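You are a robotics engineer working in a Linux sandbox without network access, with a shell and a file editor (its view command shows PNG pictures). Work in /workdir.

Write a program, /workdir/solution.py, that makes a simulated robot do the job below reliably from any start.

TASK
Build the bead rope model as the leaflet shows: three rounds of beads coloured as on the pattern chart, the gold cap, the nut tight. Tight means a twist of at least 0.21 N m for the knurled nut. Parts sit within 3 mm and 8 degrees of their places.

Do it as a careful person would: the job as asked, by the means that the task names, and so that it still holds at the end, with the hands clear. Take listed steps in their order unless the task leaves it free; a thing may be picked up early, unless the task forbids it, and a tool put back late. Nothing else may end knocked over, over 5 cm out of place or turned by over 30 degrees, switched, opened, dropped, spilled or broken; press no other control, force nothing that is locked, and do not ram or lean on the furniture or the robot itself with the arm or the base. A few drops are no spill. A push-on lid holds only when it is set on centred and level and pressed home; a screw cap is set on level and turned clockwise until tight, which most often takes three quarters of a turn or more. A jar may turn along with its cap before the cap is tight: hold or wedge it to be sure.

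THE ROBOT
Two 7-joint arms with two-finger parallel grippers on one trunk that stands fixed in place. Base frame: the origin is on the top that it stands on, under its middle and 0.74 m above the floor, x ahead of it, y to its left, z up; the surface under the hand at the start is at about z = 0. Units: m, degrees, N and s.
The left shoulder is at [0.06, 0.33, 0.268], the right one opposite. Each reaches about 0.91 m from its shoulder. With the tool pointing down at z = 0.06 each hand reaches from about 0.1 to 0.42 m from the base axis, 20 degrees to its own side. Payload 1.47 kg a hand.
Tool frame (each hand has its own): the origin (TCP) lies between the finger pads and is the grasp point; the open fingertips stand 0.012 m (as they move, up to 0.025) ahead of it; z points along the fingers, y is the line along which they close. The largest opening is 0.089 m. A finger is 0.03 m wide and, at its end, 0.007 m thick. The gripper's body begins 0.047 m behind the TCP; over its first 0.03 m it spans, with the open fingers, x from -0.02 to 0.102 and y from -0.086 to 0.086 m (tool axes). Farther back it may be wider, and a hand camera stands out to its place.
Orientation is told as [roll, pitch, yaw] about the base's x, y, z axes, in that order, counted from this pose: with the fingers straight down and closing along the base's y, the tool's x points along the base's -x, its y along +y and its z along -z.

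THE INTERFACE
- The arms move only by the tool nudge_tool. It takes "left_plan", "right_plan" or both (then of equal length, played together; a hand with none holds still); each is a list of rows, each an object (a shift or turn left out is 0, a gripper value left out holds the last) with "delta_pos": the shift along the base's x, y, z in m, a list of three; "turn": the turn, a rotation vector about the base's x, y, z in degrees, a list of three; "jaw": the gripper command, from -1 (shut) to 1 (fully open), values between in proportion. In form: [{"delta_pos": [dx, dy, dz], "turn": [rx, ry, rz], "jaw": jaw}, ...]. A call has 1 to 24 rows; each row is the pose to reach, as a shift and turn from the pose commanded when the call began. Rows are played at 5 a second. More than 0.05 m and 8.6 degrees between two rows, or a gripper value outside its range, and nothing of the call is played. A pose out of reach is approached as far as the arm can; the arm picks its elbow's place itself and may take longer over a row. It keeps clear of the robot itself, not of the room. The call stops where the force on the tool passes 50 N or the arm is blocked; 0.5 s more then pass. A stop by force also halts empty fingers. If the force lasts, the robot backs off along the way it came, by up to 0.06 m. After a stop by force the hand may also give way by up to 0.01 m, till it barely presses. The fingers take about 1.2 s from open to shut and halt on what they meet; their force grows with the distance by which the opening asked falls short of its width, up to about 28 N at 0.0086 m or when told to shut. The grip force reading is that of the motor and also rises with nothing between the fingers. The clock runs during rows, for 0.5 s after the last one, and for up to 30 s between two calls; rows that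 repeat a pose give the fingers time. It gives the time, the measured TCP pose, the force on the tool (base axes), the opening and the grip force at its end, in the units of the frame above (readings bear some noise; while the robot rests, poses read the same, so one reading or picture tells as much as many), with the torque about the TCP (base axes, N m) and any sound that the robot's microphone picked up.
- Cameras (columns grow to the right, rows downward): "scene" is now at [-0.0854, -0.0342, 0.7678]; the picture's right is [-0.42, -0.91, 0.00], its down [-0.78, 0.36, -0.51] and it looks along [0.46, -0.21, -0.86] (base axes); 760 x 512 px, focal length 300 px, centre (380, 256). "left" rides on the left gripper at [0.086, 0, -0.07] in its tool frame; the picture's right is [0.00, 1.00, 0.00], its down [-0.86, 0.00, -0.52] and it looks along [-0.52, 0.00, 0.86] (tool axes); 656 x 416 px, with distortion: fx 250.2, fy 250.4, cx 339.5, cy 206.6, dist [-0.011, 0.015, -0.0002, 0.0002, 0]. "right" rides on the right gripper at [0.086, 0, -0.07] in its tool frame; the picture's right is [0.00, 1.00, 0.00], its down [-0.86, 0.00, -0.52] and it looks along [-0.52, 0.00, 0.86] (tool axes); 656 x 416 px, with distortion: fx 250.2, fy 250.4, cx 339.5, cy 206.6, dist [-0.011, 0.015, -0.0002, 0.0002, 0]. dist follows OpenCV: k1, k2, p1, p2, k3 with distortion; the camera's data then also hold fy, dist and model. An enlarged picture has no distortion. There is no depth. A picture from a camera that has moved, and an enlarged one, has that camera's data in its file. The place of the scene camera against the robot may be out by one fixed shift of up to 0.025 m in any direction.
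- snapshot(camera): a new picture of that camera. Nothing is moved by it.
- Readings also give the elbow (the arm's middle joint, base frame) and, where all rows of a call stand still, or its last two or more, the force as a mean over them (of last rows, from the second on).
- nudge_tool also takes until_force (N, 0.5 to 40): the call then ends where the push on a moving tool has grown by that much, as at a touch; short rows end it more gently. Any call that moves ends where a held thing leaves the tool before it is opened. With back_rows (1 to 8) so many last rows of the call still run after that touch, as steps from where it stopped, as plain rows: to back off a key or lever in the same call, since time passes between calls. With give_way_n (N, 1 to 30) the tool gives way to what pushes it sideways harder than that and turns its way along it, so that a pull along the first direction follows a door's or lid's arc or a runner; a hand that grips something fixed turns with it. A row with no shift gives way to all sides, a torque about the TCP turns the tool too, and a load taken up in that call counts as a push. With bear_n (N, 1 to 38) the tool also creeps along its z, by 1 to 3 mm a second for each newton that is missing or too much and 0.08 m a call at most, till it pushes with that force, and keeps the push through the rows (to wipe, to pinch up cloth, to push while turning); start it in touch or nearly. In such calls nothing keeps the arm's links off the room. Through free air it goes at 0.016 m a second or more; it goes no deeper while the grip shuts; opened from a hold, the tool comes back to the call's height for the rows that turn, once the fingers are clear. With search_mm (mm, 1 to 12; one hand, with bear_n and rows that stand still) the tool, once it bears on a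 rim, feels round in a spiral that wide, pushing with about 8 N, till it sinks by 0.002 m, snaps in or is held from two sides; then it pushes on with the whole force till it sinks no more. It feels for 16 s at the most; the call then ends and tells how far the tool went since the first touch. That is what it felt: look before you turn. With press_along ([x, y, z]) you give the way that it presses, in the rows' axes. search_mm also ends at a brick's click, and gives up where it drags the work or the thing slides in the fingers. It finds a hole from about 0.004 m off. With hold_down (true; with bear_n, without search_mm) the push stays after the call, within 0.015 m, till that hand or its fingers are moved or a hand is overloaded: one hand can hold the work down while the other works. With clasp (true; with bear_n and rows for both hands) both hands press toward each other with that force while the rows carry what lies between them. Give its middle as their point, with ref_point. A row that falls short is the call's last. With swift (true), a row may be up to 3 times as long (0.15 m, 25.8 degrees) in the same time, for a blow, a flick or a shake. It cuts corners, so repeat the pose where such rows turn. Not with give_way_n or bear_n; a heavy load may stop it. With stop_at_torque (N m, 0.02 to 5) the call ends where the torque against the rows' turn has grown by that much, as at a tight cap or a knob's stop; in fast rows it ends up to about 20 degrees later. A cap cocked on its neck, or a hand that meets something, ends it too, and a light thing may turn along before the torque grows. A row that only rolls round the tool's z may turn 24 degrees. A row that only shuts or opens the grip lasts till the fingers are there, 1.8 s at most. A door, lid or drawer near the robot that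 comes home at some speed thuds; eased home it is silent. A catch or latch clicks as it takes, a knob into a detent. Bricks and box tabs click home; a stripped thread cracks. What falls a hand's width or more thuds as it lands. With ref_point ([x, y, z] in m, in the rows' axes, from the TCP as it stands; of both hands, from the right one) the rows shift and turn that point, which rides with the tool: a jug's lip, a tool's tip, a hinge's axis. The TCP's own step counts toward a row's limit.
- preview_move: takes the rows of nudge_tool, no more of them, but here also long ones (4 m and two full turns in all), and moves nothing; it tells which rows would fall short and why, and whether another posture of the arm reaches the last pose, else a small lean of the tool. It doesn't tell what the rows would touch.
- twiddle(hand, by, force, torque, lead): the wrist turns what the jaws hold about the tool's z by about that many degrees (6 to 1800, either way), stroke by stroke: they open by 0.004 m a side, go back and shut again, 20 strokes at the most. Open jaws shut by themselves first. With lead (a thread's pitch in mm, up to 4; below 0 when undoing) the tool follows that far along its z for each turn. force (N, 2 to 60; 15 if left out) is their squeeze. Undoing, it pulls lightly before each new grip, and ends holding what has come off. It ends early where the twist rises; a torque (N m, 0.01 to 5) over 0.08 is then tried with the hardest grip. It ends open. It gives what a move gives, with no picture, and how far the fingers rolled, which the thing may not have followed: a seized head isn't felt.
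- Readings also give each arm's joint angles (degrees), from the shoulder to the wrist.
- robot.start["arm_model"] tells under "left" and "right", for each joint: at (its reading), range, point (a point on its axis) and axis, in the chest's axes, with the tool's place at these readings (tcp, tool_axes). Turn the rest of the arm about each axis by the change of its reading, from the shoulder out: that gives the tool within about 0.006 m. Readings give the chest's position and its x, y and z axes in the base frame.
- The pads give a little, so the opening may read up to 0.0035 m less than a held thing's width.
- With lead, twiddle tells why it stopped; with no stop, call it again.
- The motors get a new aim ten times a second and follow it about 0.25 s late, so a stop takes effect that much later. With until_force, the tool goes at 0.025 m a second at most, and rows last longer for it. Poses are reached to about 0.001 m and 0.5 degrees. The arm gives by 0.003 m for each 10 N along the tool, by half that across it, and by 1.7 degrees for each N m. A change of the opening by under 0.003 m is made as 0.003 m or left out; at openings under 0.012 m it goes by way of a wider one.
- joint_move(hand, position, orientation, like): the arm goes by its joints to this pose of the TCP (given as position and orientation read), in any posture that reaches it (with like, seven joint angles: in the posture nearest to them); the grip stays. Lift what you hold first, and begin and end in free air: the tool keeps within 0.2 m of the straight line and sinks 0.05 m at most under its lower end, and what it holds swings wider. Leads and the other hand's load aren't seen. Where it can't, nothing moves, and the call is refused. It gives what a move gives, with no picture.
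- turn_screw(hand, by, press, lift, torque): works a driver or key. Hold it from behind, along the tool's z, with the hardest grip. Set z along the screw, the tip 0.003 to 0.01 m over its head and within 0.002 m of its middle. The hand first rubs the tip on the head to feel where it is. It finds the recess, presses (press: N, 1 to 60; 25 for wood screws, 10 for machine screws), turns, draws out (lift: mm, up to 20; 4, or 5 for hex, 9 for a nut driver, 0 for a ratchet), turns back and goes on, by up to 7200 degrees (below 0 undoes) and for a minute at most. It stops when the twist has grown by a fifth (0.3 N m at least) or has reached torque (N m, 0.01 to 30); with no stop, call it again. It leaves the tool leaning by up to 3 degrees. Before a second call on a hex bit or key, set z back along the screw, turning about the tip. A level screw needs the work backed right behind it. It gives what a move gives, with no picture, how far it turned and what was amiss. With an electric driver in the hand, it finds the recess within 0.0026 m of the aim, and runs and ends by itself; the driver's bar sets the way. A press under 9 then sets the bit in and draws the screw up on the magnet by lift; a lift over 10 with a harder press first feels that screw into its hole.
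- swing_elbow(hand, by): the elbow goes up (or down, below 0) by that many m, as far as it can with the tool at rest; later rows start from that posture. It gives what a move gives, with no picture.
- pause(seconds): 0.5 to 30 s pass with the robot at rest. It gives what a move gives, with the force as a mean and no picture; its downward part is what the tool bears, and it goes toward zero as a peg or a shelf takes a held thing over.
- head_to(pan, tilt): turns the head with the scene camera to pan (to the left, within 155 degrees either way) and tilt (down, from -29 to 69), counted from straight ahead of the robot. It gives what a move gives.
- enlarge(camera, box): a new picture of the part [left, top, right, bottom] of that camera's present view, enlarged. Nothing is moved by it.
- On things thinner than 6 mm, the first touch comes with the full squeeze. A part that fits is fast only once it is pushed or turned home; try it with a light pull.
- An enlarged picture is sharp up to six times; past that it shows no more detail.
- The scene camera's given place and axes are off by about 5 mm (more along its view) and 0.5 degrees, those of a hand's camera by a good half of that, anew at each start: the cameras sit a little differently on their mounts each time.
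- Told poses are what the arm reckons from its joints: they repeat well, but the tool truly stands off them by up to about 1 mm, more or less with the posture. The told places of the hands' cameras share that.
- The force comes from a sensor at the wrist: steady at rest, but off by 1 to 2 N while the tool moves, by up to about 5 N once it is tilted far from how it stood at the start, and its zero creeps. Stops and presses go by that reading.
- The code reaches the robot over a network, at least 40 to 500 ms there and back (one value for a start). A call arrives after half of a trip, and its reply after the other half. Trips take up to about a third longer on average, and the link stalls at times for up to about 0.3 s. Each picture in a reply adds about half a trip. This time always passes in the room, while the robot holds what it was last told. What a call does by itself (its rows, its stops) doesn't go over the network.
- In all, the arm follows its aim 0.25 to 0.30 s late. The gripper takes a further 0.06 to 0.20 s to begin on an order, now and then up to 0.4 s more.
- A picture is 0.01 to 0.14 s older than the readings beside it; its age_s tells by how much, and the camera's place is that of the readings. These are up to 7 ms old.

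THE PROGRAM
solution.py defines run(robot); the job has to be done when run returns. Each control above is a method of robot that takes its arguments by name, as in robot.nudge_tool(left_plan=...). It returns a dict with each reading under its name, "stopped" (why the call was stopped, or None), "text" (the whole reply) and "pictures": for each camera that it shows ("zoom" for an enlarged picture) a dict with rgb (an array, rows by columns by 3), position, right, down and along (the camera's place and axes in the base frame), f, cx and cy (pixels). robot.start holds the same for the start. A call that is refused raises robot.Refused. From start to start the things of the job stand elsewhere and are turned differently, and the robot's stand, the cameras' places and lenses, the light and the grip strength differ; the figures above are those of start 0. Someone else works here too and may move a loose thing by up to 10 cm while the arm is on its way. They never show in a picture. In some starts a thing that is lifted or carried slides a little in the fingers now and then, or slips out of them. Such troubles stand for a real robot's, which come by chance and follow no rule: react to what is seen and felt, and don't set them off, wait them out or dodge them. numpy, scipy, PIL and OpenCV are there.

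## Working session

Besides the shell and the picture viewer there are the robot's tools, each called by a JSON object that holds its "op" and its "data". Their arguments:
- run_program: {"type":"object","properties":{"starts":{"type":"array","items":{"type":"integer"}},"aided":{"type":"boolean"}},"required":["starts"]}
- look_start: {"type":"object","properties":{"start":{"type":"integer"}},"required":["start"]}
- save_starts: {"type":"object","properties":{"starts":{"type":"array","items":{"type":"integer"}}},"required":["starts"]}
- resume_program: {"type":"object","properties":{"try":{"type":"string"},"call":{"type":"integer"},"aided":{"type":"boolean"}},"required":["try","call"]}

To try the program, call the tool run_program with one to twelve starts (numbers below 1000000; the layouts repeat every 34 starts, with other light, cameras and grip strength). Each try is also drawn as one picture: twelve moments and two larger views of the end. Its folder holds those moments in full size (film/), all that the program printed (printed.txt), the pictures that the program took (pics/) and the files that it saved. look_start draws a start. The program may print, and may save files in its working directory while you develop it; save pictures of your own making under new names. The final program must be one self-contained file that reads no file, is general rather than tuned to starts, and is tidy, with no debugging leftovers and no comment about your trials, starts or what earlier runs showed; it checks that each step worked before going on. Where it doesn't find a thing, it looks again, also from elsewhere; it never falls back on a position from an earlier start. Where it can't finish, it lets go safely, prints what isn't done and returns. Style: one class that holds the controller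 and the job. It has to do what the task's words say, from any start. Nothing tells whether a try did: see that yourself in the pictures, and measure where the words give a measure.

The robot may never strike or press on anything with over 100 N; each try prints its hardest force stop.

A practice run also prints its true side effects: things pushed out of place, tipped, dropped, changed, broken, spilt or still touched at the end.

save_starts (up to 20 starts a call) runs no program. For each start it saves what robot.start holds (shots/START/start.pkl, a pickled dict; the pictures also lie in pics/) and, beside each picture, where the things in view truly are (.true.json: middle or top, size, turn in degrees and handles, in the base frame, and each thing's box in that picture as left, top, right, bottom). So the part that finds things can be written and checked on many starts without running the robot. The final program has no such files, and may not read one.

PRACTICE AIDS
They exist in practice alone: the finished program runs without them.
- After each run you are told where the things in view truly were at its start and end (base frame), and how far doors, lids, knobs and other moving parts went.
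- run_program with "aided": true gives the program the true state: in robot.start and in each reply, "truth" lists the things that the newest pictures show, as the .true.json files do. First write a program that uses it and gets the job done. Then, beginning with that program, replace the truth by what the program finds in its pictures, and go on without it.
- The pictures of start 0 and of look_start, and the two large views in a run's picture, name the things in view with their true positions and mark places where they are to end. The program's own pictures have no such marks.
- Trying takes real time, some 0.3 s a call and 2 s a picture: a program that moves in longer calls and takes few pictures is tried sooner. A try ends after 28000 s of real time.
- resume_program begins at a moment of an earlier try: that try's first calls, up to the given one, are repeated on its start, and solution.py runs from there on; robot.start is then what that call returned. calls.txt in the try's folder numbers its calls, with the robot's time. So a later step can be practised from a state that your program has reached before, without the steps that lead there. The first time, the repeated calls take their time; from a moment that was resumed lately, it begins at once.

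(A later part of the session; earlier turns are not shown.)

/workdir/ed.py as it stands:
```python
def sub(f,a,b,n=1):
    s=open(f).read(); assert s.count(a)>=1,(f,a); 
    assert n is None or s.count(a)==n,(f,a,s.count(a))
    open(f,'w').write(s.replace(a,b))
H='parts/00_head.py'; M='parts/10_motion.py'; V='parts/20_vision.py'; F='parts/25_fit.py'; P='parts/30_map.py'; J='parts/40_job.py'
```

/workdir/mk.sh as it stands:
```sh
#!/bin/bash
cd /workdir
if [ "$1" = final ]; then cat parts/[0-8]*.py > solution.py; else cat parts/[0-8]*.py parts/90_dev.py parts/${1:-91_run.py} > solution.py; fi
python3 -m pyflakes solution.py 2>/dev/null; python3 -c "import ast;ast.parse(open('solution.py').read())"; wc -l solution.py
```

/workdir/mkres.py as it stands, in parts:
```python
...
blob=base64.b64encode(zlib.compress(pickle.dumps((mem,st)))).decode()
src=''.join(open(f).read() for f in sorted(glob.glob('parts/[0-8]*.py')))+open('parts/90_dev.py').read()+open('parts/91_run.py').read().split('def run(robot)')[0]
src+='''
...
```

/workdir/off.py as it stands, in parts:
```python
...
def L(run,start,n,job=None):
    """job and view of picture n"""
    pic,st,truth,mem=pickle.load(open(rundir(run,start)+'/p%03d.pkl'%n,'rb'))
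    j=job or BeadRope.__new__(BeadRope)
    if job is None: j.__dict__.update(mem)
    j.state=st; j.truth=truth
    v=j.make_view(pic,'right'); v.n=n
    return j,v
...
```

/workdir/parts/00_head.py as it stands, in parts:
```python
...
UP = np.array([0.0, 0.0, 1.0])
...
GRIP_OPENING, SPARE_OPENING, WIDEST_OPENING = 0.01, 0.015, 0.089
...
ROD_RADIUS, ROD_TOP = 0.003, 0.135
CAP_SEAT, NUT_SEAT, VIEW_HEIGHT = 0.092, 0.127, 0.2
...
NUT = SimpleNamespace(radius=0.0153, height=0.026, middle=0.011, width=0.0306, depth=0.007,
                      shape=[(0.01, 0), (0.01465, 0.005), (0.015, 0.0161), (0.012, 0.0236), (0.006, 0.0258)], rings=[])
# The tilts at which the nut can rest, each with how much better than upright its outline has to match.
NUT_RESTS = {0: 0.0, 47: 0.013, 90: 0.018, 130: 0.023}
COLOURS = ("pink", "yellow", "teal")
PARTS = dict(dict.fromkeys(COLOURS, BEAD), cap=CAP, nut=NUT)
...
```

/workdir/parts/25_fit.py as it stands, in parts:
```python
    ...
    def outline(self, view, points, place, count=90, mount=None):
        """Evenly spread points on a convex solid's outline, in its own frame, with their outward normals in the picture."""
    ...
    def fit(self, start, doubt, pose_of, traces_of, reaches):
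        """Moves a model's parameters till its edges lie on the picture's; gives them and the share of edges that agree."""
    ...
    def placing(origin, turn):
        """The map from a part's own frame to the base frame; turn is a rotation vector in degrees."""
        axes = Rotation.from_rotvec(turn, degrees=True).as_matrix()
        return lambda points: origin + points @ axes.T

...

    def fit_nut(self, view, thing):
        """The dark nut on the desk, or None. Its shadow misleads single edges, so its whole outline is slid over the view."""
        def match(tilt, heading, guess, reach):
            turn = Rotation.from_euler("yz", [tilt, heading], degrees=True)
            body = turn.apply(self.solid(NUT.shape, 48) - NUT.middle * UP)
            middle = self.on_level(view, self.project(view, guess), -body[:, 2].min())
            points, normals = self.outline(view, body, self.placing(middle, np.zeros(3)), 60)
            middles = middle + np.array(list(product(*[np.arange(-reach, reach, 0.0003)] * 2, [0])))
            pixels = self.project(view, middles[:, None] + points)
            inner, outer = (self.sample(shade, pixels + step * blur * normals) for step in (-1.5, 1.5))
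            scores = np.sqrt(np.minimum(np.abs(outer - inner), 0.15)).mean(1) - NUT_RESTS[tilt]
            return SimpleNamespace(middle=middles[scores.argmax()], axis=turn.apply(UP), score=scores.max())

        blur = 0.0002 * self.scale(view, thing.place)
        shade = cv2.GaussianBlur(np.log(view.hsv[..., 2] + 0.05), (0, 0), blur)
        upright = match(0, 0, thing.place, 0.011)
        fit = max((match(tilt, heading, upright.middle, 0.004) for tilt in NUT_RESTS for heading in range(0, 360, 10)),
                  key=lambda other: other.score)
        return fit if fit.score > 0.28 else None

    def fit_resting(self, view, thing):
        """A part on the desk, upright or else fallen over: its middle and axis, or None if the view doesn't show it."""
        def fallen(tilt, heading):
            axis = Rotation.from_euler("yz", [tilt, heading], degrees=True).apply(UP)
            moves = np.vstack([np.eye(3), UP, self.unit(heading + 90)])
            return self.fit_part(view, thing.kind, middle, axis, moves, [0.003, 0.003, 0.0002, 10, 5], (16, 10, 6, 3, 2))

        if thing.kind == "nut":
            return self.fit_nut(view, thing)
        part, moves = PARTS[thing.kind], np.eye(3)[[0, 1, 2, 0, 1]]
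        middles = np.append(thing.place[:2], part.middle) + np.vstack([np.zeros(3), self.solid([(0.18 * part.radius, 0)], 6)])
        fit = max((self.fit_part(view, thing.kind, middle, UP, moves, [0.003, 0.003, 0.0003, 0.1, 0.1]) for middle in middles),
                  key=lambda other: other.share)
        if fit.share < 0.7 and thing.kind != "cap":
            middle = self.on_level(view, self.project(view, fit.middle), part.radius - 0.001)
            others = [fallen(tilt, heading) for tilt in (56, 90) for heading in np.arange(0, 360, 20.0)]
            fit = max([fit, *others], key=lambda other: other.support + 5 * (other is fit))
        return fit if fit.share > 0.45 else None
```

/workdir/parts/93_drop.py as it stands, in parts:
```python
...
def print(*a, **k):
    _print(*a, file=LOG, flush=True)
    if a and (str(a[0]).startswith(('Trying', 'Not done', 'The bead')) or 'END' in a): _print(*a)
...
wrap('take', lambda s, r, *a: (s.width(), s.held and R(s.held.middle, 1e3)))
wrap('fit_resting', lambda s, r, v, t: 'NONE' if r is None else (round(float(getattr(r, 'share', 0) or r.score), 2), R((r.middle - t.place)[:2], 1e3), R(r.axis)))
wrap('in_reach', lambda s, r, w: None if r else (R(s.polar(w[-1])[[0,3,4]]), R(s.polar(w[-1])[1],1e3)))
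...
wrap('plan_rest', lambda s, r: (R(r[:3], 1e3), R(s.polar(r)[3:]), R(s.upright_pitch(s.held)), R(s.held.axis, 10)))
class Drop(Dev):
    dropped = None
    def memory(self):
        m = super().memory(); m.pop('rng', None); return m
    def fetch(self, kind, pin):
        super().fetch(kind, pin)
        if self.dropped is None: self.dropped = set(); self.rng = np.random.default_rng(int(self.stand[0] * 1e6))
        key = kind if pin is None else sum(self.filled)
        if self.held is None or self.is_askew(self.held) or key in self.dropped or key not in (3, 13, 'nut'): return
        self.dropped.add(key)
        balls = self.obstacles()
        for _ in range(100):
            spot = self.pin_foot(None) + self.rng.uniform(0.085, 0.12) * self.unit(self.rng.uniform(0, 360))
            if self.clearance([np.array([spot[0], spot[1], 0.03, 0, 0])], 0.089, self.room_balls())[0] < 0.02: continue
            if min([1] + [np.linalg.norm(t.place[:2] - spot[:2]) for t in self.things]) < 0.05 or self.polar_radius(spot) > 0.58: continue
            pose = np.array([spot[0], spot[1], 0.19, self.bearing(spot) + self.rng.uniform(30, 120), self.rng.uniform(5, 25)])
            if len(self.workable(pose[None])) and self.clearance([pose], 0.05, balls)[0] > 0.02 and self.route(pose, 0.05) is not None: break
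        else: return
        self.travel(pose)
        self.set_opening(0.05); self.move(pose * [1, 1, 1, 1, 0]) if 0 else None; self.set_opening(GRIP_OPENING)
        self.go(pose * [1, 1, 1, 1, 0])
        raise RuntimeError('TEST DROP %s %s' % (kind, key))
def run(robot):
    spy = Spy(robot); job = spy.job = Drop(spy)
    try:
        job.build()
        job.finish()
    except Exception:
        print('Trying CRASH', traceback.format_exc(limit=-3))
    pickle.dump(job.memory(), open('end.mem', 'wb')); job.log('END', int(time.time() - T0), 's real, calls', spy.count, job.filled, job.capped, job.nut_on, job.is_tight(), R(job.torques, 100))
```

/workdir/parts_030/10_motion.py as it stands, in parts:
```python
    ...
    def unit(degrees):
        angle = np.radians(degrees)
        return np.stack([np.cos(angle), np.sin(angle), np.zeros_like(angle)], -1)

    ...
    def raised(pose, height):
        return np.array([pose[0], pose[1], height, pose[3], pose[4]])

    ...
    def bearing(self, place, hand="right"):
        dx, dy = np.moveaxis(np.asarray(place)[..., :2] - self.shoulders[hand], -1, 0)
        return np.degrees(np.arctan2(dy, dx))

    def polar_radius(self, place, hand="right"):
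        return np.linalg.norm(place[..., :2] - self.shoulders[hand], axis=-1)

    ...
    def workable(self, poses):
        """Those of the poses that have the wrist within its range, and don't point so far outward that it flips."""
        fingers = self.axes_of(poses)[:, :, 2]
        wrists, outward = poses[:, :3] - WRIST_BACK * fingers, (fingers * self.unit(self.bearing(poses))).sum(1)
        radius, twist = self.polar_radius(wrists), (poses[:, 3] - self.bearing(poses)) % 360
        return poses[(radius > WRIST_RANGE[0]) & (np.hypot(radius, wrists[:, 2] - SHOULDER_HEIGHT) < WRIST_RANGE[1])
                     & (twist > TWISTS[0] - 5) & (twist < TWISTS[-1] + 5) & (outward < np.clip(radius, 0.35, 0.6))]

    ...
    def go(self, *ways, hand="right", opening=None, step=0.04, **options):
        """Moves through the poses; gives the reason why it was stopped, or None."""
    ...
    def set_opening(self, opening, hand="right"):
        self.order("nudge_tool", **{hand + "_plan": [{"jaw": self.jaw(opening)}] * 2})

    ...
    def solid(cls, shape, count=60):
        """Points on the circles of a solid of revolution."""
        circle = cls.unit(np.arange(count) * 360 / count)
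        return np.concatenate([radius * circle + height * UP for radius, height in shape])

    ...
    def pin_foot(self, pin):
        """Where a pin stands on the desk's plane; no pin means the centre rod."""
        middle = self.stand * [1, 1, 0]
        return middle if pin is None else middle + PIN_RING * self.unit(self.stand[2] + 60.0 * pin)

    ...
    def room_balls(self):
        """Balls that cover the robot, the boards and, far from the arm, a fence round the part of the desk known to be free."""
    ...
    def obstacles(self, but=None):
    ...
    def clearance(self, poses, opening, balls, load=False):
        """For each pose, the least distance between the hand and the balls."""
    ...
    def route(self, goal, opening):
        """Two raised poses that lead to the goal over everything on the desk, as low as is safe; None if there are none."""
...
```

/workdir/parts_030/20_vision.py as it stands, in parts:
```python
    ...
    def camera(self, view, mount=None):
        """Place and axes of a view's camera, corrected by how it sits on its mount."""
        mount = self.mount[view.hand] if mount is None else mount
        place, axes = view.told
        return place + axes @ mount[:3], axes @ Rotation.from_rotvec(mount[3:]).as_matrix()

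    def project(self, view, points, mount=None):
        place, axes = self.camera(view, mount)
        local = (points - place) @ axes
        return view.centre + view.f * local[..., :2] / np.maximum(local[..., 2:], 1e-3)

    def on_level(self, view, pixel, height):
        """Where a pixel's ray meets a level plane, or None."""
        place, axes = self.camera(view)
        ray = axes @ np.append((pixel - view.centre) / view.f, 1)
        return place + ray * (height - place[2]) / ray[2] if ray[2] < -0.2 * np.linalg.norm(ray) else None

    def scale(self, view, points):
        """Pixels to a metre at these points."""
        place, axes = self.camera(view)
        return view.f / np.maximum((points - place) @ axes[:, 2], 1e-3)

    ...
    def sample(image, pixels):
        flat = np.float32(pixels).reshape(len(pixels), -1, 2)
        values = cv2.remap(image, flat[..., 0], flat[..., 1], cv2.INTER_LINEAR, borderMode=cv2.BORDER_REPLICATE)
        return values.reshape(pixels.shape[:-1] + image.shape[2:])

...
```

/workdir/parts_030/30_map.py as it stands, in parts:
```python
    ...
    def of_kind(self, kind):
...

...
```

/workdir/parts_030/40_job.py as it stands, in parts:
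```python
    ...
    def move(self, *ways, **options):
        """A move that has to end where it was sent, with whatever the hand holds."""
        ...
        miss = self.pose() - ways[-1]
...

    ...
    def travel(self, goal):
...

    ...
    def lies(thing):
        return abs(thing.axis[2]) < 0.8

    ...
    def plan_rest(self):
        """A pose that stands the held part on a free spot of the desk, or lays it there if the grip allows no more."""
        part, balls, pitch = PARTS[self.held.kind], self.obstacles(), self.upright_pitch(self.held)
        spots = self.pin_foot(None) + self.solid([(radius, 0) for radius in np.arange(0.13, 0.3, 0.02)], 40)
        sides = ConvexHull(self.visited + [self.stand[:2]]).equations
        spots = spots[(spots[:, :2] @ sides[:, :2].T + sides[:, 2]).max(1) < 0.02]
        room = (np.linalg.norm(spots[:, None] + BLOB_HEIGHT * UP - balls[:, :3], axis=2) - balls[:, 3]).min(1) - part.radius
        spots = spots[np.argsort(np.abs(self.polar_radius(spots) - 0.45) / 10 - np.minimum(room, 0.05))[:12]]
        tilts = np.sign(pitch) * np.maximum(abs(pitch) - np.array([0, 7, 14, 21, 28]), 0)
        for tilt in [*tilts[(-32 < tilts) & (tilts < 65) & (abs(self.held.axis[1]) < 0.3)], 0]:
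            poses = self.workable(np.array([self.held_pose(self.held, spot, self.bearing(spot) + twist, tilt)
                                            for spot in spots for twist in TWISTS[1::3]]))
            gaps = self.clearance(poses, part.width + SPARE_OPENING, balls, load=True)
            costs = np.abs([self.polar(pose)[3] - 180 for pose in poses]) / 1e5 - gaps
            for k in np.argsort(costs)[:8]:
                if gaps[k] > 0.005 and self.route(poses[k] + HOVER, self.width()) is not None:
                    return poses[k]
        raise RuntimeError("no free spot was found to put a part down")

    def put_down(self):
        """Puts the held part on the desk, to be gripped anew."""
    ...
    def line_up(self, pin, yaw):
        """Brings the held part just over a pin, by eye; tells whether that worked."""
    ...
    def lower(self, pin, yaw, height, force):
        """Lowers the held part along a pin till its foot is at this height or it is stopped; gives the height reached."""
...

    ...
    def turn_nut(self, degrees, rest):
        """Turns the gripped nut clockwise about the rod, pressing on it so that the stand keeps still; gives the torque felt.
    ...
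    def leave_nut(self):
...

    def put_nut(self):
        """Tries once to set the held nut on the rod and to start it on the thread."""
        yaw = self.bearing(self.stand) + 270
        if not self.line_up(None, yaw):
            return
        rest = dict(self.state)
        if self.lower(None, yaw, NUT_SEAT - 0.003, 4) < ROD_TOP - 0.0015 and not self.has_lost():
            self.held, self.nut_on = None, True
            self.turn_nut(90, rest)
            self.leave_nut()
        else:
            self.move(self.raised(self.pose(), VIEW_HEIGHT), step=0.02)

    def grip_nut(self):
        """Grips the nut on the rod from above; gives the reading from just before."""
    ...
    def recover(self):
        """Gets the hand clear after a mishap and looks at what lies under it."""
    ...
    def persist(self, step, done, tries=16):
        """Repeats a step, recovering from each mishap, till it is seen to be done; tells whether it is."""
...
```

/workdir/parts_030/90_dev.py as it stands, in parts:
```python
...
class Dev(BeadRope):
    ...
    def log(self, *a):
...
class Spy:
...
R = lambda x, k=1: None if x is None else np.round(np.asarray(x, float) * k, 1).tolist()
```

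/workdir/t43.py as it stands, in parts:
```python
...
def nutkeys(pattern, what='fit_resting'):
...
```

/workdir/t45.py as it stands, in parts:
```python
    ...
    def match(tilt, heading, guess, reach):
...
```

```bash
cd /workdir; python3 - <<'EOF'
from ed import *
s=open(F).read()
a=s.index('    def fit_nut('); b=s.index('    def fit_resting(')
s=s[:a]+'''    def slide_nut(self, view, shade, guess, tilt, heading, reach):
        """Slides the outline of the nut, resting at this tilt, over the desk; gives the pose at which it matches best."""
        turn = Rotation.from_euler("yz", [tilt, heading], degrees=True)
        body = turn.apply(self.solid(NUT.shape, 48) - NUT.middle * UP)
        middle = self.on_level(view, self.project(view, guess), -body[:, 2].min())
        points, normals = self.outline(view, body, self.placing(middle, np.zeros(3)), 60)
        middles = middle + np.array(list(product(*[np.arange(-reach, reach, 0.0003)] * 2, [0])))
        pixels, step = self.project(view, middles[:, None] + points), 0.0003 * self.scale(view, middle) * normals
        matches = np.sqrt(np.minimum(np.abs(self.sample(shade, pixels + step) - self.sample(shade, pixels - step)), 0.15)).mean(1)
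        return SimpleNamespace(middle=middles[matches.argmax()], turn=turn, axis=turn.apply(UP), match=matches.max())

    def fit_nut(self, view, thing):
        """The dark nut on the desk, or None. Each way to rest is judged by the outline, the knurl's run and the black hole."""
        def likeness(fit):
            eye = self.camera(view)[0] - fit.middle
            eye = fit.turn.inv().apply(eye / np.linalg.norm(eye))
            seen = (side[1:] + side[:-1]) @ eye > 0.6 * NUT.radius
            pixels = self.project(view, fit.middle + fit.turn.apply(side.reshape(-1, 3)).reshape(side.shape))
            angles = 2 * np.arctan2(*np.diff(pixels, axis=0)[seen].T[::-1])
            knurl = -(self.sample(grain, pixels[1:][seen]) * np.column_stack([np.cos(angles), np.sin(angles)])).sum(1).mean()
            darkness = level - self.sample(darkest, self.project(view, fit.middle - [0.9 * NUT.middle * fit.axis]))[0]
            return fit.match + 0.2 * knurl + 0.2 * np.clip(darkness + 0.6 * eye[2], -0.3, 0.3) * (eye[2] < -0.2)

        blur = 0.0002 * self.scale(view, thing.place)
        shade = cv2.GaussianBlur(np.log(view.hsv[..., 2] + 0.05), (0, 0), blur)
        dy, dx = np.gradient(shade - cv2.GaussianBlur(shade, (0, 0), 5 * blur))
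        tensor = cv2.GaussianBlur(np.dstack([dx * dx - dy * dy, 2 * dx * dy, dx * dx + dy * dy]), (0, 0), 4 * blur)
        grain = tensor[..., :2] / (tensor[..., 2:] + 1e-12)
        darkest = cv2.erode(cv2.GaussianBlur(shade, (0, 0), 2 * blur), np.ones((int(9 * blur) + 1,) * 2, np.uint8))
        radii, heights = np.transpose(NUT.shape)
        side = np.array([self.solid([(np.interp(z, heights, radii), z - NUT.middle)], 48) for z in np.arange(0.003, 0.023, 0.001)])
        rough = max((self.slide_nut(view, shade, thing.place, 90, heading, 0.011) for heading in range(0, 360, 60)),
                    key=lambda fit: fit.match).middle
        level = np.percentile(self.sample(shade, self.project(view, rough + self.solid([(0.005, 0), (0.01, 0)]))), 25)
        best = max((self.slide_nut(view, shade, rough, tilt, heading, 0.004) for tilt in NUT_TILTS
                    for heading in range(0, 360, 8 if tilt % 180 else 360)), key=likeness)
        return best if best.match > 0.28 else None

'''+s[b:]
open(F,'w').write(s)
sub(H,'''# The tilts at which the nut can rest, each with how much better than upright its outline has to match.
NUT_RESTS = {0: 0.0, 47: 0.013, 90: 0.018, 130: 0.023}
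''','''NUT_TILTS = (0, 47, 90, 122, 160, 180)
''')
for f in ('parts/91_run.py','parts/93_drop.py'):
    sub(f,"or r.score)","or r.match)")
EOF
cat > t47.py <<'EOF'
from t43 import *
from multiprocessing import Pool
def ang(a): return '%d/%d'%(round(np.degrees(np.arccos(np.clip(a[2],-1,1)))),round(np.degrees(np.arctan2(a[1],a[0]))))
keys=sum((nutkeys(p) for p in sys.argv[1:]),[])
def f(k):
    j,v=L(*k); t=time.time(); r=j.fit_resting(v,j.of_kind('nut')[0])
    return None if r is None else (r.middle,r.axis,r.match,time.time()-t)
with Pool(2) as p: res=p.map(f,keys)
last=None
for k,r in zip(keys,res):
    if r is None: print(' %d:NONE'%k[2],end=''); continue
    if last is None or last[0]!=k[:2] or np.linalg.norm(last[1]-r[0][:2])>0.004: print('\n',k[:2],R(r[0][:2],1e3),end='')
    print(' %d:%s'%(k[2],ang(r[1])),end=''); last=k[:2],r[0][:2]
print('\nmin match',min(r[2] for r in res if r),'time',max(r[3] for r in res if r))
EOF
OMP_NUM_THREADS=1 python3 t47.py 'runs/030_start*' 'runs/02[0-9]_start*'
```

```text
 (30, 37) [607.9, -321.0] 175:0/0
 (30, 37) [529.1, -264.5] 179:180/0
 (30, 37) [525.9, -377.4] 213:160/64 216:160/56
 (30, 37) [523.6, -380.8] 219:122/-40 222:122/-40
 (30, 37) [515.1, -322.3] 226:180/0 229:180/0
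 (30, 41) [713.7, -607.8] 149:0/0
 (30, 41) [346.6, -499.0] 153:90/120 156:90/120 159:90/120 162:90/120 165:90/112 168:90/120 171:90/120
 (30, 41) [492.2, -478.9] 175:122/-96 178:122/-96
 (30, 41) [499.0, -475.9] 181:90/-136 184:90/-136 187:90/-136 190:90/-136 193:90/-136 196:90/-136 199:90/-136 202:90/-136
 (30, 41) [507.9, -393.2] 205:90/-96 208:90/-96 211:90/-104 214:90/-96
 (30, 41) [497.1, -392.1] 217:90/-96 220:90/-96
 (30, 44) [516.5, -398.2] 171:0/0
 (30, 44) [276.2, -179.2] 175:0/0
 (30, 45) [507.1, -402.5] 166:0/0
 (30, 45) [576.9, -264.0] 170:0/0
 (30, 47) [570.5, -365.3] 147:0/0
 (30, 47) [468.5, -211.8] 157:0/0
 (30, 48) [375.4, -399.3] 167:0/0
 (30, 48) [259.7, -477.5] 177:0/0
 (30, 49) [560.4, -273.2] 162:0/0
 (30, 49) [474.2, -248.2] 172:0/0
 (30, 50) [408.3, -462.4] 146:0/0
 (30, 50) [627.1, -225.8] 150:0/0
 (30, 52) [403.8, -424.6] 165:0/0
 (30, 52) [485.5, -79.7] 169:90/32 172:90/32 175:90/32 178:90/32
 (30, 52) [469.3, -430.6] 184:122/96 187:122/88 190:122/96 193:122/88
 (30, 52) [497.9, -484.2] 196:122/-8 199:122/-8 202:47/176 205:122/-8
 (30, 52) [499.8, -397.8] 208:122/0 211:122/8 214:122/0
 (30, 52) [495.5, -481.2] 217:180/0 220:180/0 223:180/0 226:180/0 229:180/0
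 (30, 53) [603.3, -501.3] 155:0/0
 (30, 53) [362.8, -168.4] 159:90/104
 (30, 53) [534.3, -320.2] 174:122/-128 177:122/-120 180:122/-120 183:122/-120 186:122/-120 189:122/-120 192:122/-120 195:122/-120 198:122/-120 201:122/-120 204:122/-120 207:122/-120 210:122/-120
 (30, 53) [530.2, -319.7] 213:180/0 216:180/0 219:122/56 222:122/56
 (21, 10) [515.9, -398.1] 146:0/0
 (21, 12) [431.2, -322.0] 143:0/0
 (21, 14) [375.4, -399.8] 138:0/0
 (21, 15) [560.8, -272.8] 144:0/0
 (21, 16) [407.5, -462.4] 132:0/0
 (21, 18) [403.7, -424.3] 150:0/0
 (24, 13) [570.5, -365.5] 209:0/0
 (24, 13) [418.2, -83.3] 213:47/136 216:47/136 219:47/144 222:47/136
 (24, 13) [288.8, 58.5] 225:47/128 228:47/152 237:47/136 240:47/128 243:47/136 246:47/136 249:47/128 252:47/104 255:47/104 258:47/96 261:47/104 264:47/104 267:47/104 270:47/104 273:47/104 276:47/104 279:47/96 282:47/104 285:47/104
 (24, 3) [608.4, -321.3] 212:0/0
 (26, 10) [516.0, -398.1] 182:0/0
 (26, 11) [508.6, -402.5] 142:0/0
 (26, 13) [570.3, -365.0] 146:0/0
 (26, 18) [403.8, -424.3] 150:0/0
 (26, 19) [603.5, -500.3] 135:0/0
 (26, 3) [608.2, -321.4] 142:0/0
 (26, 7) [714.8, -607.6] 147:0/0
 (29, 34) [663.1, -616.3] 142:0/0 145:0/0
 (29, 34) [503.9, -514.2] 149:0/0
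 (29, 35) [421.5, -374.9] 145:0/0
 (29, 35) [469.6, -460.3] 149:0/0
 (29, 36) [478.8, -382.6] 132:0/0
 (29, 38) [210.5, -304.1] 137:0/0 140:0/0 143:0/0 146:0/0 149:0/0
 (29, 38) [498.0, -446.0] 152:0/0
 (29, 39) [691.9, -384.2] 144:0/0
 (29, 40) [586.7, -612.1] 146:0/0
 (29, 42) [612.3, -346.6] 151:0/0 154:0/0 157:0/0
 (29, 43) [678.2, -361.2] 141:0/0
 (29, 46) [430.5, -320.5] 135:0/0
 (29, 51) [660.7, -246.6] 141:0/0 144:0/0 147:0/0 150:0/0 153:0/0 164:0/0 167:0/0 172:0/0
min match 0.30341318 time 0.8262646198272705
```

```bash
cd /workdir; python3 - <<'EOF'
from ed import *
sub(J,"return abs(thing.axis[2]) < 0.8","return thing.axis[2] < 0.8")
sub(J,'''        tilts = np.sign(pitch) * np.maximum(abs(pitch) - np.array([0, 7, 14, 21, 28]), 0)
        for tilt in [*tilts[(-32 < tilts) & (tilts < 65) & (abs(self.held.axis[1]) < 0.3)], 0]:
''','''        tilts = [np.clip(pitch, -30, 63), *range(-24, 57, 8)] if abs(self.held.axis[1]) < 0.3 else [0]
        for tilt in sorted(tilts, key=lambda other: -np.cos(np.radians(other - pitch))):
''')
sub(J,'''"""A pose that stands the held part on a free spot of the desk, or lays it there if the grip allows no more."""''','''"""A pose that sets the held part on a free spot of the desk, as nearly upright as the grip allows."""''')
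sub(J,'''            self.turn_nut(90, rest)
            self.leave_nut()
        else:
            self.move(self.raised(self.pose(), VIEW_HEIGHT), step=0.02)
''','''            self.turn_nut(90, rest)
            self.leave_nut()
        else:
            self.move(self.raised(self.pose(), VIEW_HEIGHT), step=0.02)
            self.put_down()
''')
s=open('parts/93_drop.py').read()
a=s.index('class Drop')
open('parts/95_nut.py','w').write(s[:a]+'''
def run(robot):
    spy = Spy(robot); job = spy.job = Dev(spy)
    rng = np.random.default_rng(int(abs(robot.start['right_position'][0]) * 1e6))
    def drop():
        self = job; balls = self.obstacles()
        for _ in range(200):
            spot = self.pin_foot(None) + rng.uniform(0.085, 0.2) * self.unit(rng.uniform(0, 360))
            if self.clearance([np.array([spot[0], spot[1], 0.03, 0, 0])], 0.089, self.room_balls())[0] < 0.024: continue
            if min([1] + [np.linalg.norm(t.place[:2] - spot[:2]) for t in self.things]) < 0.05 or self.polar_radius(spot) > 0.5: continue
            pose = np.array([spot[0], spot[1], 0.19, self.bearing(spot) + rng.uniform(30, 120), rng.uniform(5, 25)])
            if len(self.workable(pose[None])) and self.clearance([pose], 0.05, balls)[0] > 0.02 and self.route(pose, 0.05) is not None: break
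        self.travel(pose); self.set_opening(0.05); self.set_opening(GRIP_OPENING); self.go(pose * [1, 1, 1, 1, 0]); self.recover()
    try:
        job.persist(job.survey, lambda: job.plan is not None, tries=3)
        for k in range(5):
            got = []; n0 = spy.count
            def put():
                if job.line_up(None, job.bearing(job.stand) + 270):
                    z = job.lower(None, job.bearing(job.stand) + 270, ROD_TOP - 0.003, 2)
                    got.append(z); job.move(job.raised(job.pose(), VIEW_HEIGHT), step=0.02)
            ok = job.persist(partial(job.add, 'nut', None, put, lambda: None), lambda: bool(got), tries=18)
            print('Trying RESULT', k, ok, R(got, 1e3), spy.count - n0)
            if not ok or k == 4: break
            drop()
    except Exception:
        print('Trying CRASH', traceback.format_exc(limit=-3))
''')
EOF
./mk.sh 95_nut.py
```

```text
1716 solution.py
```

{"op": "run_program", "data": {"starts": [37,41,52,53,68,69,70,72]}}

```text
start 37: the program ran to its end; ended at 454 s after 387 calls; force stops 0; side effects: rm knob is still touched; picture: runs/031_start37/film.png
truly, at the start (base frame, m): pin stand middle [0.391, -0.193, 0.068], turned -130.0 degrees; pink model bead middle [0.536, -0.608, 0.011], turned 179.0 degrees; yellow model bead middle [0.344, -0.311, 0.011], turned -127.0 degrees; teal model bead middle [0.467, -0.464, 0.011], turned -17.0 degrees; pink model bead middle [0.214, -0.154, 0.011], turned 135.0 degrees; yellow model bead middle [0.168, -0.223, 0.011], turned 157.0 degrees; teal model bead middle [0.497, -0.293, 0.011], turned -131.0 degrees; teal model bead middle [0.384, -0.572, 0.011], turned 64.0 degrees; pink model bead middle [0.647, -0.491, 0.011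], turned -167.0 degrees; yellow model bead middle [0.435, -0.321, 0.011], turned -172.0 degrees; teal model bead middle [0.193, -0.339, 0.011], turned 119.0 degrees; pink model bead middle [0.271, -0.098, 0.011], turned 20.0 degrees; yellow model bead middle [0.477, -0.382, 0.011], turned -143.0 degrees; yellow model bead middle [0.396, -0.432, 0.011], turned 160.0 degrees; teal model bead middle [0.206, 0.024, 0.011], turned -131.0 degrees; pink model bead middle [0.555, -0.453, 0.011], turned 66.0 degrees
truly, at the end (base frame, m): pin stand middle [0.369, -0.204, 0.068], turned -131.0 degrees; pink model bead middle [0.536, -0.608, 0.011], turned 179.0 degrees; yellow model bead middle [0.344, -0.311, 0.011], turned -127.0 degrees; teal model bead middle [0.467, -0.464, 0.011], turned -17.0 degrees; pink model bead middle [0.214, -0.154, 0.011], turned 135.0 degrees; yellow model bead middle [0.168, -0.223, 0.011], turned 157.0 degrees; teal model bead middle [0.5, -0.293, 0.011], turned -131.0 degrees; teal model bead middle [0.384, -0.572, 0.011], turned 64.0 degrees; pink model bead middle [0.647, -0.491, 0.011], turned -167.0 degrees; yellow model bead middle [0.435, -0.321, 0.011], turned -172.0 degrees; teal model bead middle [0.193, -0.339, 0.011], turned 119.0 degrees; pink model bead middle [0.271, -0.098, 0.011], turned 20.0 degrees; yellow model bead middle [0.477, -0.382, 0.011], turned -143.0 degrees; yellow model bead middle [0.396, -0.432, 0.011], turned 160.0 degrees; teal model bead middle [0.206, 0.024, 0.011], turned -131.0 degrees; pink model bead middle [0.555, -0.453, 0.011], turned 66.0 degrees
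Trying RESULT 0 True [132.0] 31
Trying RESULT 1 True [131.6] 31
Trying RESULT 2 True [133.4] 160
Trying RESULT 3 True [131.8] 30
Trying RESULT 4 True [132.1] 42

start 41: the program ran to its end; ended at 491 s after 367 calls; force stops 0; side effects: none; picture: runs/031_start41/film.png
truly, at the start (base frame, m): pin stand middle [0.459, -0.252, 0.068], turned -46.0 degrees; pink model bead middle [0.442, -0.48, 0.011], turned -101.0 degrees; yellow model bead middle [0.69, -0.467, 0.011], turned -159.0 degrees; teal model bead middle [0.557, -0.414, 0.011], turned 154.0 degrees; pink model bead middle [0.53, -0.174, 0.011], turned -41.0 degrees; yellow model bead middle [0.244, 0.093, 0.011], turned 116.0 degrees; teal model bead middle [0.651, -0.396, 0.011], turned -69.0 degrees; teal model bead middle [0.491, -0.403, 0.011], turned 73.0 degrees; pink model bead middle [0.592, -0.202, 0.011], turned 81.0 degrees; yellow model bead middle [0.273, 0.031, 0.011], turned 110.0 degrees; teal model bead middle [0.374, -0.189, 0.011], turned -60.0 degrees; pink model bead middle [0.222, -0.295, 0.011], turned 112.0 degrees; yellow model bead middle [0.287, -0.225, 0.011], turned 108.0 degrees; yellow model bead middle [0.53, -0.346, 0.011], turned -51.0 degrees; teal model bead middle [0.356, -0.354, 0.011], turned -127.0 degrees; pink model bead middle [0.579, -0.299, 0.011], turned 108.0 degrees
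truly, at the end (base frame, m): pin stand middle [0.452, -0.252, 0.068], turned -46.0 degrees; pink model bead middle [0.442, -0.48, 0.011], turned -101.0 degrees; yellow model bead middle [0.69, -0.467, 0.011], turned -159.0 degrees; teal model bead middle [0.557, -0.414, 0.011], turned 154.0 degrees; pink model bead middle [0.53, -0.174, 0.011], turned -41.0 degrees; yellow model bead middle [0.244, 0.093, 0.011], turned 116.0 degrees; teal model bead middle [0.651, -0.396, 0.011], turned -69.0 degrees; teal model bead middle [0.491, -0.403, 0.011], turned 73.0 degrees; pink model bead middle [0.592, -0.202, 0.011], turned 81.0 degrees; yellow model bead middle [0.273, 0.031, 0.011], turned 110.0 degrees; teal model bead middle [0.374, -0.189, 0.011], turned -60.0 degrees; pink model bead middle [0.222, -0.295, 0.011], turned 112.0 degrees; yellow model bead middle [0.287, -0.225, 0.011], turned 108.0 degrees; yellow model bead middle [0.53, -0.346, 0.011], turned -51.0 degrees; teal model bead middle [0.356, -0.354, 0.011], turned -127.0 degrees; pink model bead middle [0.579, -0.299, 0.011], turned 108.0 degrees
Trying again: no nut part was found within reach
Trying RESULT 0 True [132.2] 50
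Trying RESULT 1 True [131.7] 30
Trying RESULT 2 False [] 220

start 52: the program ran to its end; ended at 600 s after 479 calls; force stops 0; side effects: rm knob is still touched; picture: runs/031_start52/film.png
truly, at the start (base frame, m): pin stand middle [0.416, -0.228, 0.068], turned -138.0 degrees; pink model bead middle [0.658, -0.355, 0.011], turned -130.0 degrees; yellow model bead middle [0.615, -0.502, 0.011], turned 144.0 degrees; teal model bead middle [0.48, -0.406, 0.011], turned -33.0 degrees; pink model bead middle [0.269, -0.264, 0.011], turned -91.0 degrees; yellow model bead middle [0.252, 0.01, 0.011], turned -110.0 degrees; teal model bead middle [0.595, -0.606, 0.011], turned 166.0 degrees; teal model bead middle [0.35, -0.381, 0.011], turned -77.0 degrees; pink model bead middle [0.582, -0.333, 0.011], turned 94.0 degrees; yellow model bead middle [0.179, -0.055, 0.011], turned 42.0 degrees; teal model bead middle [0.533, -0.297, 0.011], turned 150.0 degrees; pink model bead middle [0.246, -0.183, 0.011], turned 72.0 degrees; yellow model bead middle [0.2, -0.306, 0.011], turned 48.0 degrees; yellow model bead middle [0.529, -0.181, 0.011], turned -15.0 degrees; teal model bead middle [0.089, -0.118, 0.011], turned 150.0 degrees; pink model bead middle [0.186, -0.114, 0.011], turned -41.0 degrees
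truly, at the end (base frame, m): pin stand middle [0.387, -0.232, 0.068], turned -136.0 degrees; pink model bead middle [0.658, -0.355, 0.011], turned -130.0 degrees; yellow model bead middle [0.615, -0.502, 0.011], turned 144.0 degrees; teal model bead middle [0.48, -0.406, 0.011], turned -33.0 degrees; pink model bead middle [0.269, -0.264, 0.011], turned -91.0 degrees; yellow model bead middle [0.252, 0.01, 0.011], turned -110.0 degrees; teal model bead middle [0.595, -0.606, 0.011], turned 166.0 degrees; teal model bead middle [0.35, -0.381, 0.011], turned -77.0 degrees; pink model bead middle [0.582, -0.333, 0.011], turned 94.0 degrees; yellow model bead middle [0.179, -0.055, 0.011], turned 42.0 degrees; teal model bead middle [0.533, -0.297, 0.011], turned 150.0 degrees; pink model bead middle [0.246, -0.183, 0.011], turned 72.0 degrees; yellow model bead middle [0.2, -0.306, 0.011], turned 48.0 degrees; yellow model bead middle [0.534, -0.188, 0.011], turned -18.0 degrees; teal model bead middle [0.089, -0.118, 0.011], turned 150.0 degrees; pink model bead middle [0.186, -0.114, 0.011], turned -41.0 degrees
Trying RESULT 0 True [131.9] 32
Trying RESULT 1 True [131.5] 99
Trying RESULT 2 True [131.7] 49
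Trying RESULT 3 True [133.5] 105
Trying RESULT 4 True [131.7] 102

start 53: the program ran to its end; ended at 2594 s after 2191 calls; force stops 0; side effects: rm knob on the floor; picture: runs/031_start53/film.png
truly, at the start (base frame, m): pin stand middle [0.404, -0.062, 0.068], turned -50.0 degrees; pink model bead middle [0.455, -0.17, 0.011], turned -97.0 degrees; yellow model bead middle [0.396, -0.546, 0.011], turned -66.0 degrees; teal model bead middle [0.535, -0.554, 0.011], turned 60.0 degrees; pink model bead middle [0.06, -0.23, 0.011], turned -49.0 degrees; yellow model bead middle [0.245, 0.0, 0.011], turned -128.0 degrees; teal model bead middle [0.304, -0.227, 0.011], turned -93.0 degrees; teal model bead middle [0.561, -0.303, 0.011], turned 114.0 degrees; pink model bead middle [0.478, -0.401, 0.011], turned -47.0 degrees; yellow model bead middle [0.255, -0.079, 0.011], turned 94.0 degrees; teal model bead middle [0.427, -0.319, 0.011], turned 163.0 degrees; pink model bead middle [0.138, -0.165, 0.011], turned -123.0 degrees; yellow model bead middle [0.482, -0.237, 0.011], turned -41.0 degrees; yellow model bead middle [0.27, -0.282, 0.011], turned 113.0 degrees; teal model bead middle [0.33, -0.161, 0.011], turned -146.0 degrees; pink model bead middle [0.575, -0.418, 0.011], turned 138.0 degrees
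truly, at the end (base frame, m): pin stand middle [0.384, -0.07, 0.068], turned -49.0 degrees; pink model bead middle [0.455, -0.17, 0.011], turned -97.0 degrees; yellow model bead middle [0.396, -0.546, 0.011], turned -66.0 degrees; teal model bead middle [0.535, -0.554, 0.011], turned 60.0 degrees; pink model bead middle [0.06, -0.23, 0.011], turned -49.0 degrees; yellow model bead middle [0.23, 0.021, 0.011], turned -141.0 degrees; teal model bead middle [0.304, -0.227, 0.011], turned -93.0 degrees; teal model bead middle [0.561, -0.303, 0.011], turned 114.0 degrees; pink model bead middle [0.478, -0.401, 0.011], turned -47.0 degrees; yellow model bead middle [0.255, -0.079, 0.011], turned 94.0 degrees; teal model bead middle [0.427, -0.319, 0.011], turned 163.0 degrees; pink model bead middle [0.138, -0.165, 0.011], turned -123.0 degrees; yellow model bead middle [0.482, -0.237, 0.011], turned -41.0 degrees; yellow model bead middle [0.27, -0.282, 0.011], turned 113.0 degrees; teal model bead middle [0.337, -0.165, 0.011], turned -125.0 degrees; pink model bead middle [0.575, -0.418, 0.011], turned 138.0 degrees
Trying RESULT 0 True [132.0] 30
Trying RESULT 1 True [132.0] 150
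Trying RESULT 2 True [131.7] 51
Trying again: no nut part was found within reach
Trying again: no nut part was found within reach
Trying again: no nut part was found within reach
Trying again: no nut part was found within reach
Trying again: no nut part was found within reach
Trying again: no nut part was found within reach
Trying again: no nut part was found within reach
Trying again: no nut part was found within reach
Trying again: no nut part was found within reach
Trying again: no nut part was found within reach
Trying again: no nut part was found within reach
Trying again: no nut part was found within reach
Trying again: no nut part was found within reach
Trying again: no nut part was found within reach
Trying again: no nut part was found within reach
Trying again: no nut part was found within reach
Trying again: no nut part was found within reach
Trying again: no nut part was found within reach
Trying RESULT 3 False [] 1880

start 68: the program ran to its end; ended at 647 s after 478 calls; force stops 0; side effects: rm knob is still touched; picture: runs/031_start68/film.png
truly, at the start (base frame, m): pin stand middle [0.485, -0.253, 0.068], turned 133.0 degrees; pink model bead middle [0.567, -0.359, 0.011], turned 110.0 degrees; yellow model bead middle [0.594, -0.566, 0.011], turned -127.0 degrees; teal model bead middle [0.651, -0.453, 0.011], turned 54.0 degrees; pink model bead middle [0.403, -0.163, 0.011], turned 133.0 degrees; yellow model bead middle [0.206, -0.226, 0.011], turned 107.0 degrees; teal model bead middle [0.816, -0.461, 0.011], turned -133.0 degrees; teal model bead middle [0.592, -0.204, 0.011], turned -47.0 degrees; pink model bead middle [0.538, -0.506, 0.011], turned 1.0 degrees; yellow model bead middle [0.155, -0.257,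 0.011], turned -147.0 degrees; teal model bead middle [0.363, -0.439, 0.011], turned -64.0 degrees; pink model bead middle [0.27, -0.355, 0.011], turned -63.0 degrees; yellow model bead middle [0.386, -0.548, 0.011], turned 101.0 degrees; yellow model bead middle [0.7, -0.295, 0.011], turned 128.0 degrees; teal model bead middle [0.287, -0.248, 0.011], turned 174.0 degrees; pink model bead middle [0.65, -0.386, 0.011], turned -137.0 degrees
truly, at the end (base frame, m): pin stand middle [0.479, -0.251, 0.068], turned 133.0 degrees; pink model bead middle [0.567, -0.359, 0.011], turned 110.0 degrees; yellow model bead middle [0.594, -0.566, 0.011], turned -127.0 degrees; teal model bead middle [0.651, -0.453, 0.011], turned 54.0 degrees; pink model bead middle [0.403, -0.163, 0.011], turned 133.0 degrees; yellow model bead middle [0.206, -0.226, 0.011], turned 107.0 degrees; teal model bead middle [0.816, -0.461, 0.011], turned -133.0 degrees; teal model bead middle [0.592, -0.204, 0.011], turned -47.0 degrees; pink model bead middle [0.538, -0.506, 0.011], turned 1.0 degrees; yellow model bead middle [0.155, -0.257, 0.011], turned -147.0 degrees; teal model bead middle [0.363, -0.439, 0.011], turned -64.0 degrees; pink model bead middle [0.27, -0.355, 0.011], turned -63.0 degrees; yellow model bead middle [0.386, -0.548, 0.011], turned 101.0 degrees; yellow model bead middle [0.7, -0.295, 0.011], turned 128.0 degrees; teal model bead middle [0.287, -0.248, 0.011], turned 174.0 degrees; pink model bead middle [0.65, -0.386, 0.011], turned -137.0 degrees
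Trying RESULT 0 True [133.8] 33
Trying RESULT 1 True [133.3] 27
Trying RESULT 2 True [131.3] 45
Trying again: a part slipped out of the fingers
Trying RESULT 3 True [133.0] 200
Trying RESULT 4 True [131.3] 86

start 69: the program ran to its end; ended at 895 s after 617 calls; force stops 0; side effects: rm knob is still touched; picture: runs/031_start69/film.png
truly, at the start (base frame, m): pin stand middle [0.428, -0.128, 0.068], turned -47.0 degrees; pink model bead middle [0.346, -0.518, 0.011], turned 155.0 degrees; yellow model bead middle [0.61, -0.285, 0.011], turned -57.0 degrees; teal model bead middle [0.515, -0.369, 0.011], turned -50.0 degrees; pink model bead middle [0.131, -0.204, 0.011], turned -134.0 degrees; yellow model bead middle [0.297, 0.055, 0.011], turned 169.0 degrees; teal model bead middle [0.552, -0.335, 0.011], turned 162.0 degrees; teal model bead middle [0.342, -0.226, 0.011], turned -140.0 degrees; pink model bead middle [0.67, -0.486, 0.011], turned 1.0 degrees; yellow model bead middle [0.262, -0.348, 0.011], turned 21.0 degrees; teal model bead middle [0.277, -0.251, 0.011], turned -119.0 degrees; pink model bead middle [0.46, -0.317, 0.011], turned 5.0 degrees; yellow model bead middle [0.37, -0.461, 0.011], turned -176.0 degrees; yellow model bead middle [0.507, -0.524, 0.011], turned 31.0 degrees; teal model bead middle [0.382, 0.02, 0.011], turned -167.0 degrees; pink model bead middle [0.539, -0.166, 0.011], turned 167.0 degrees
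truly, at the end (base frame, m): pin stand middle [0.407, -0.134, 0.068], turned -46.0 degrees; pink model bead middle [0.346, -0.518, 0.011], turned 155.0 degrees; yellow model bead middle [0.611, -0.286, 0.011], turned -58.0 degrees; teal model bead middle [0.515, -0.369, 0.011], turned -50.0 degrees; pink model bead middle [0.131, -0.204, 0.011], turned -134.0 degrees; yellow model bead middle [0.288, 0.078, 0.011], turned 166.0 degrees; teal model bead middle [0.552, -0.335, 0.011], turned 162.0 degrees; teal model bead middle [0.342, -0.226, 0.011], turned -140.0 degrees; pink model bead middle [0.67, -0.486, 0.011], turned 1.0 degrees; yellow model bead middle [0.262, -0.348, 0.011], turned 21.0 degrees; teal model bead middle [0.277, -0.251, 0.011], turned -119.0 degrees; pink model bead middle [0.46, -0.317, 0.011], turned 5.0 degrees; yellow model bead middle [0.37, -0.461, 0.011], turned -176.0 degrees; yellow model bead middle [0.507, -0.524, 0.011], turned 31.0 degrees; teal model bead middle [0.382, 0.02, 0.011], turned -167.0 degrees; pink model bead middle [0.539, -0.166, 0.011], turned 167.0 degrees
Trying RESULT 0 True [132.6] 33
Trying RESULT 1 True [131.8] 65
Trying RESULT 2 True [131.8] 182
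Trying RESULT 3 True [133.6] 147
Trying RESULT 4 True [131.9] 86

start 70: the program ran to its end; ended at 320 s after 289 calls; force stops 0; side effects: none; picture: runs/031_start70/film.png
truly, at the start (base frame, m): pin stand middle [0.474, -0.219, 0.068], turned -45.0 degrees; pink model bead middle [0.488, -0.517, 0.011], turned -121.0 degrees; yellow model bead middle [0.388, -0.323, 0.011], turned -57.0 degrees; teal model bead middle [0.419, -0.438, 0.011], turned -37.0 degrees; pink model bead middle [0.393, -0.015, 0.011], turned -81.0 degrees; yellow model bead middle [0.281, -0.3, 0.011], turned 170.0 degrees; teal model bead middle [0.544, -0.319, 0.011], turned -128.0 degrees; teal model bead middle [0.546, -0.531, 0.011], turned 61.0 degrees; pink model bead middle [0.594, -0.176, 0.011], turned -72.0 degrees; yellow model bead middle [0.203, -0.046, 0.011], turned 107.0 degrees; teal model bead middle [0.312, -0.158, 0.011], turned 137.0 degrees; pink model bead middle [0.434, -0.061, 0.011], turned 76.0 degrees; yellow model bead middle [0.584, -0.352, 0.011], turned 162.0 degrees; yellow model bead middle [0.633, -0.28, 0.011], turned 97.0 degrees; teal model bead middle [0.566, -0.266, 0.011], turned 140.0 degrees; pink model bead middle [0.552, -0.444, 0.011], turned -151.0 degrees
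truly, at the end (base frame, m): pin stand middle [0.473, -0.148, 0.068], turned -45.0 degrees; pink model bead middle [0.488, -0.517, 0.011], turned -121.0 degrees; yellow model bead middle [0.388, -0.323, 0.011], turned -57.0 degrees; teal model bead middle [0.419, -0.438, 0.011], turned -37.0 degrees; pink model bead middle [0.393, -0.015, 0.011], turned -81.0 degrees; yellow model bead middle [0.281, -0.3, 0.011], turned 170.0 degrees; teal model bead middle [0.544, -0.319, 0.011], turned -128.0 degrees; teal model bead middle [0.546, -0.531, 0.011], turned 61.0 degrees; pink model bead middle [0.594, -0.176, 0.011], turned -72.0 degrees; yellow model bead middle [0.203, -0.046, 0.011], turned 107.0 degrees; teal model bead middle [0.312, -0.158, 0.011], turned 137.0 degrees; pink model bead middle [0.434, -0.061, 0.011], turned 76.0 degrees; yellow model bead middle [0.584, -0.352, 0.011], turned 162.0 degrees; yellow model bead middle [0.633, -0.28, 0.011], turned 97.0 degrees; teal model bead middle [0.566, -0.266, 0.011], turned 140.0 degrees; pink model bead middle [0.552, -0.444, 0.011], turned -151.0 degrees
Trying RESULT 0 True [131.8] 25
Trying RESULT 1 False [] 206

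start 72: the program ran to its end; ended at 674 s after 503 calls; force stops 0; side effects: rm knob is still touched; picture: runs/031_start72/film.png
truly, at the start (base frame, m): pin stand middle [0.476, -0.298, 0.068], turned -140.0 degrees; pink model bead middle [0.593, -0.512, 0.011], turned 163.0 degrees; yellow model bead middle [0.392, -0.378, 0.011], turned -152.0 degrees; teal model bead middle [0.652, -0.396, 0.011], turned 48.0 degrees; pink model bead middle [0.025, -0.195, 0.011], turned 1.0 degrees; yellow model bead middle [0.314, -0.405, 0.011], turned -88.0 degrees; teal model bead middle [0.316, -0.482, 0.011], turned 66.0 degrees; teal model bead middle [0.503, -0.636, 0.011], turned -103.0 degrees; pink model bead middle [0.297, -0.295, 0.011], turned -135.0 degrees; yellow model bead middle [0.215, 0.075, 0.011], turned -161.0 degrees; teal model bead middle [0.24, 0.021, 0.011], turned 74.0 degrees; pink model bead middle [0.079, 0.05, 0.011], turned 56.0 degrees; yellow model bead middle [0.553, -0.578, 0.011], turned 91.0 degrees; yellow model bead middle [0.616, -0.314, 0.011], turned -103.0 degrees; teal model bead middle [0.519, -0.463, 0.011], turned -160.0 degrees; pink model bead middle [0.595, -0.23, 0.011], turned -178.0 degrees
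truly, at the end (base frame, m): pin stand middle [0.442, -0.299, 0.068], turned -140.0 degrees; pink model bead middle [0.593, -0.512, 0.011], turned 163.0 degrees; yellow model bead middle [0.392, -0.378, 0.011], turned -152.0 degrees; teal model bead middle [0.652, -0.396, 0.011], turned 48.0 degrees; pink model bead middle [0.025, -0.195, 0.011], turned 1.0 degrees; yellow model bead middle [0.314, -0.405, 0.011], turned -88.0 degrees; teal model bead middle [0.316, -0.482, 0.011], turned 66.0 degrees; teal model bead middle [0.503, -0.636, 0.011], turned -103.0 degrees; pink model bead middle [0.297, -0.295, 0.011], turned -135.0 degrees; yellow model bead middle [0.215, 0.075, 0.011], turned -161.0 degrees; teal model bead middle [0.24, 0.021, 0.011], turned 74.0 degrees; pink model bead middle [0.079, 0.05, 0.011], turned 56.0 degrees; yellow model bead middle [0.553, -0.578, 0.011], turned 91.0 degrees; yellow model bead middle [0.616, -0.314, 0.011], turned -103.0 degrees; teal model bead middle [0.519, -0.463, 0.011], turned -160.0 degrees; pink model bead middle [0.595, -0.23, 0.011], turned -178.0 degrees
Trying RESULT 0 True [131.8] 47
Trying RESULT 1 True [131.8] 132
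Trying RESULT 2 True [131.7] 69
Trying RESULT 3 True [131.7] 48
Trying RESULT 4 True [131.8] 119
```

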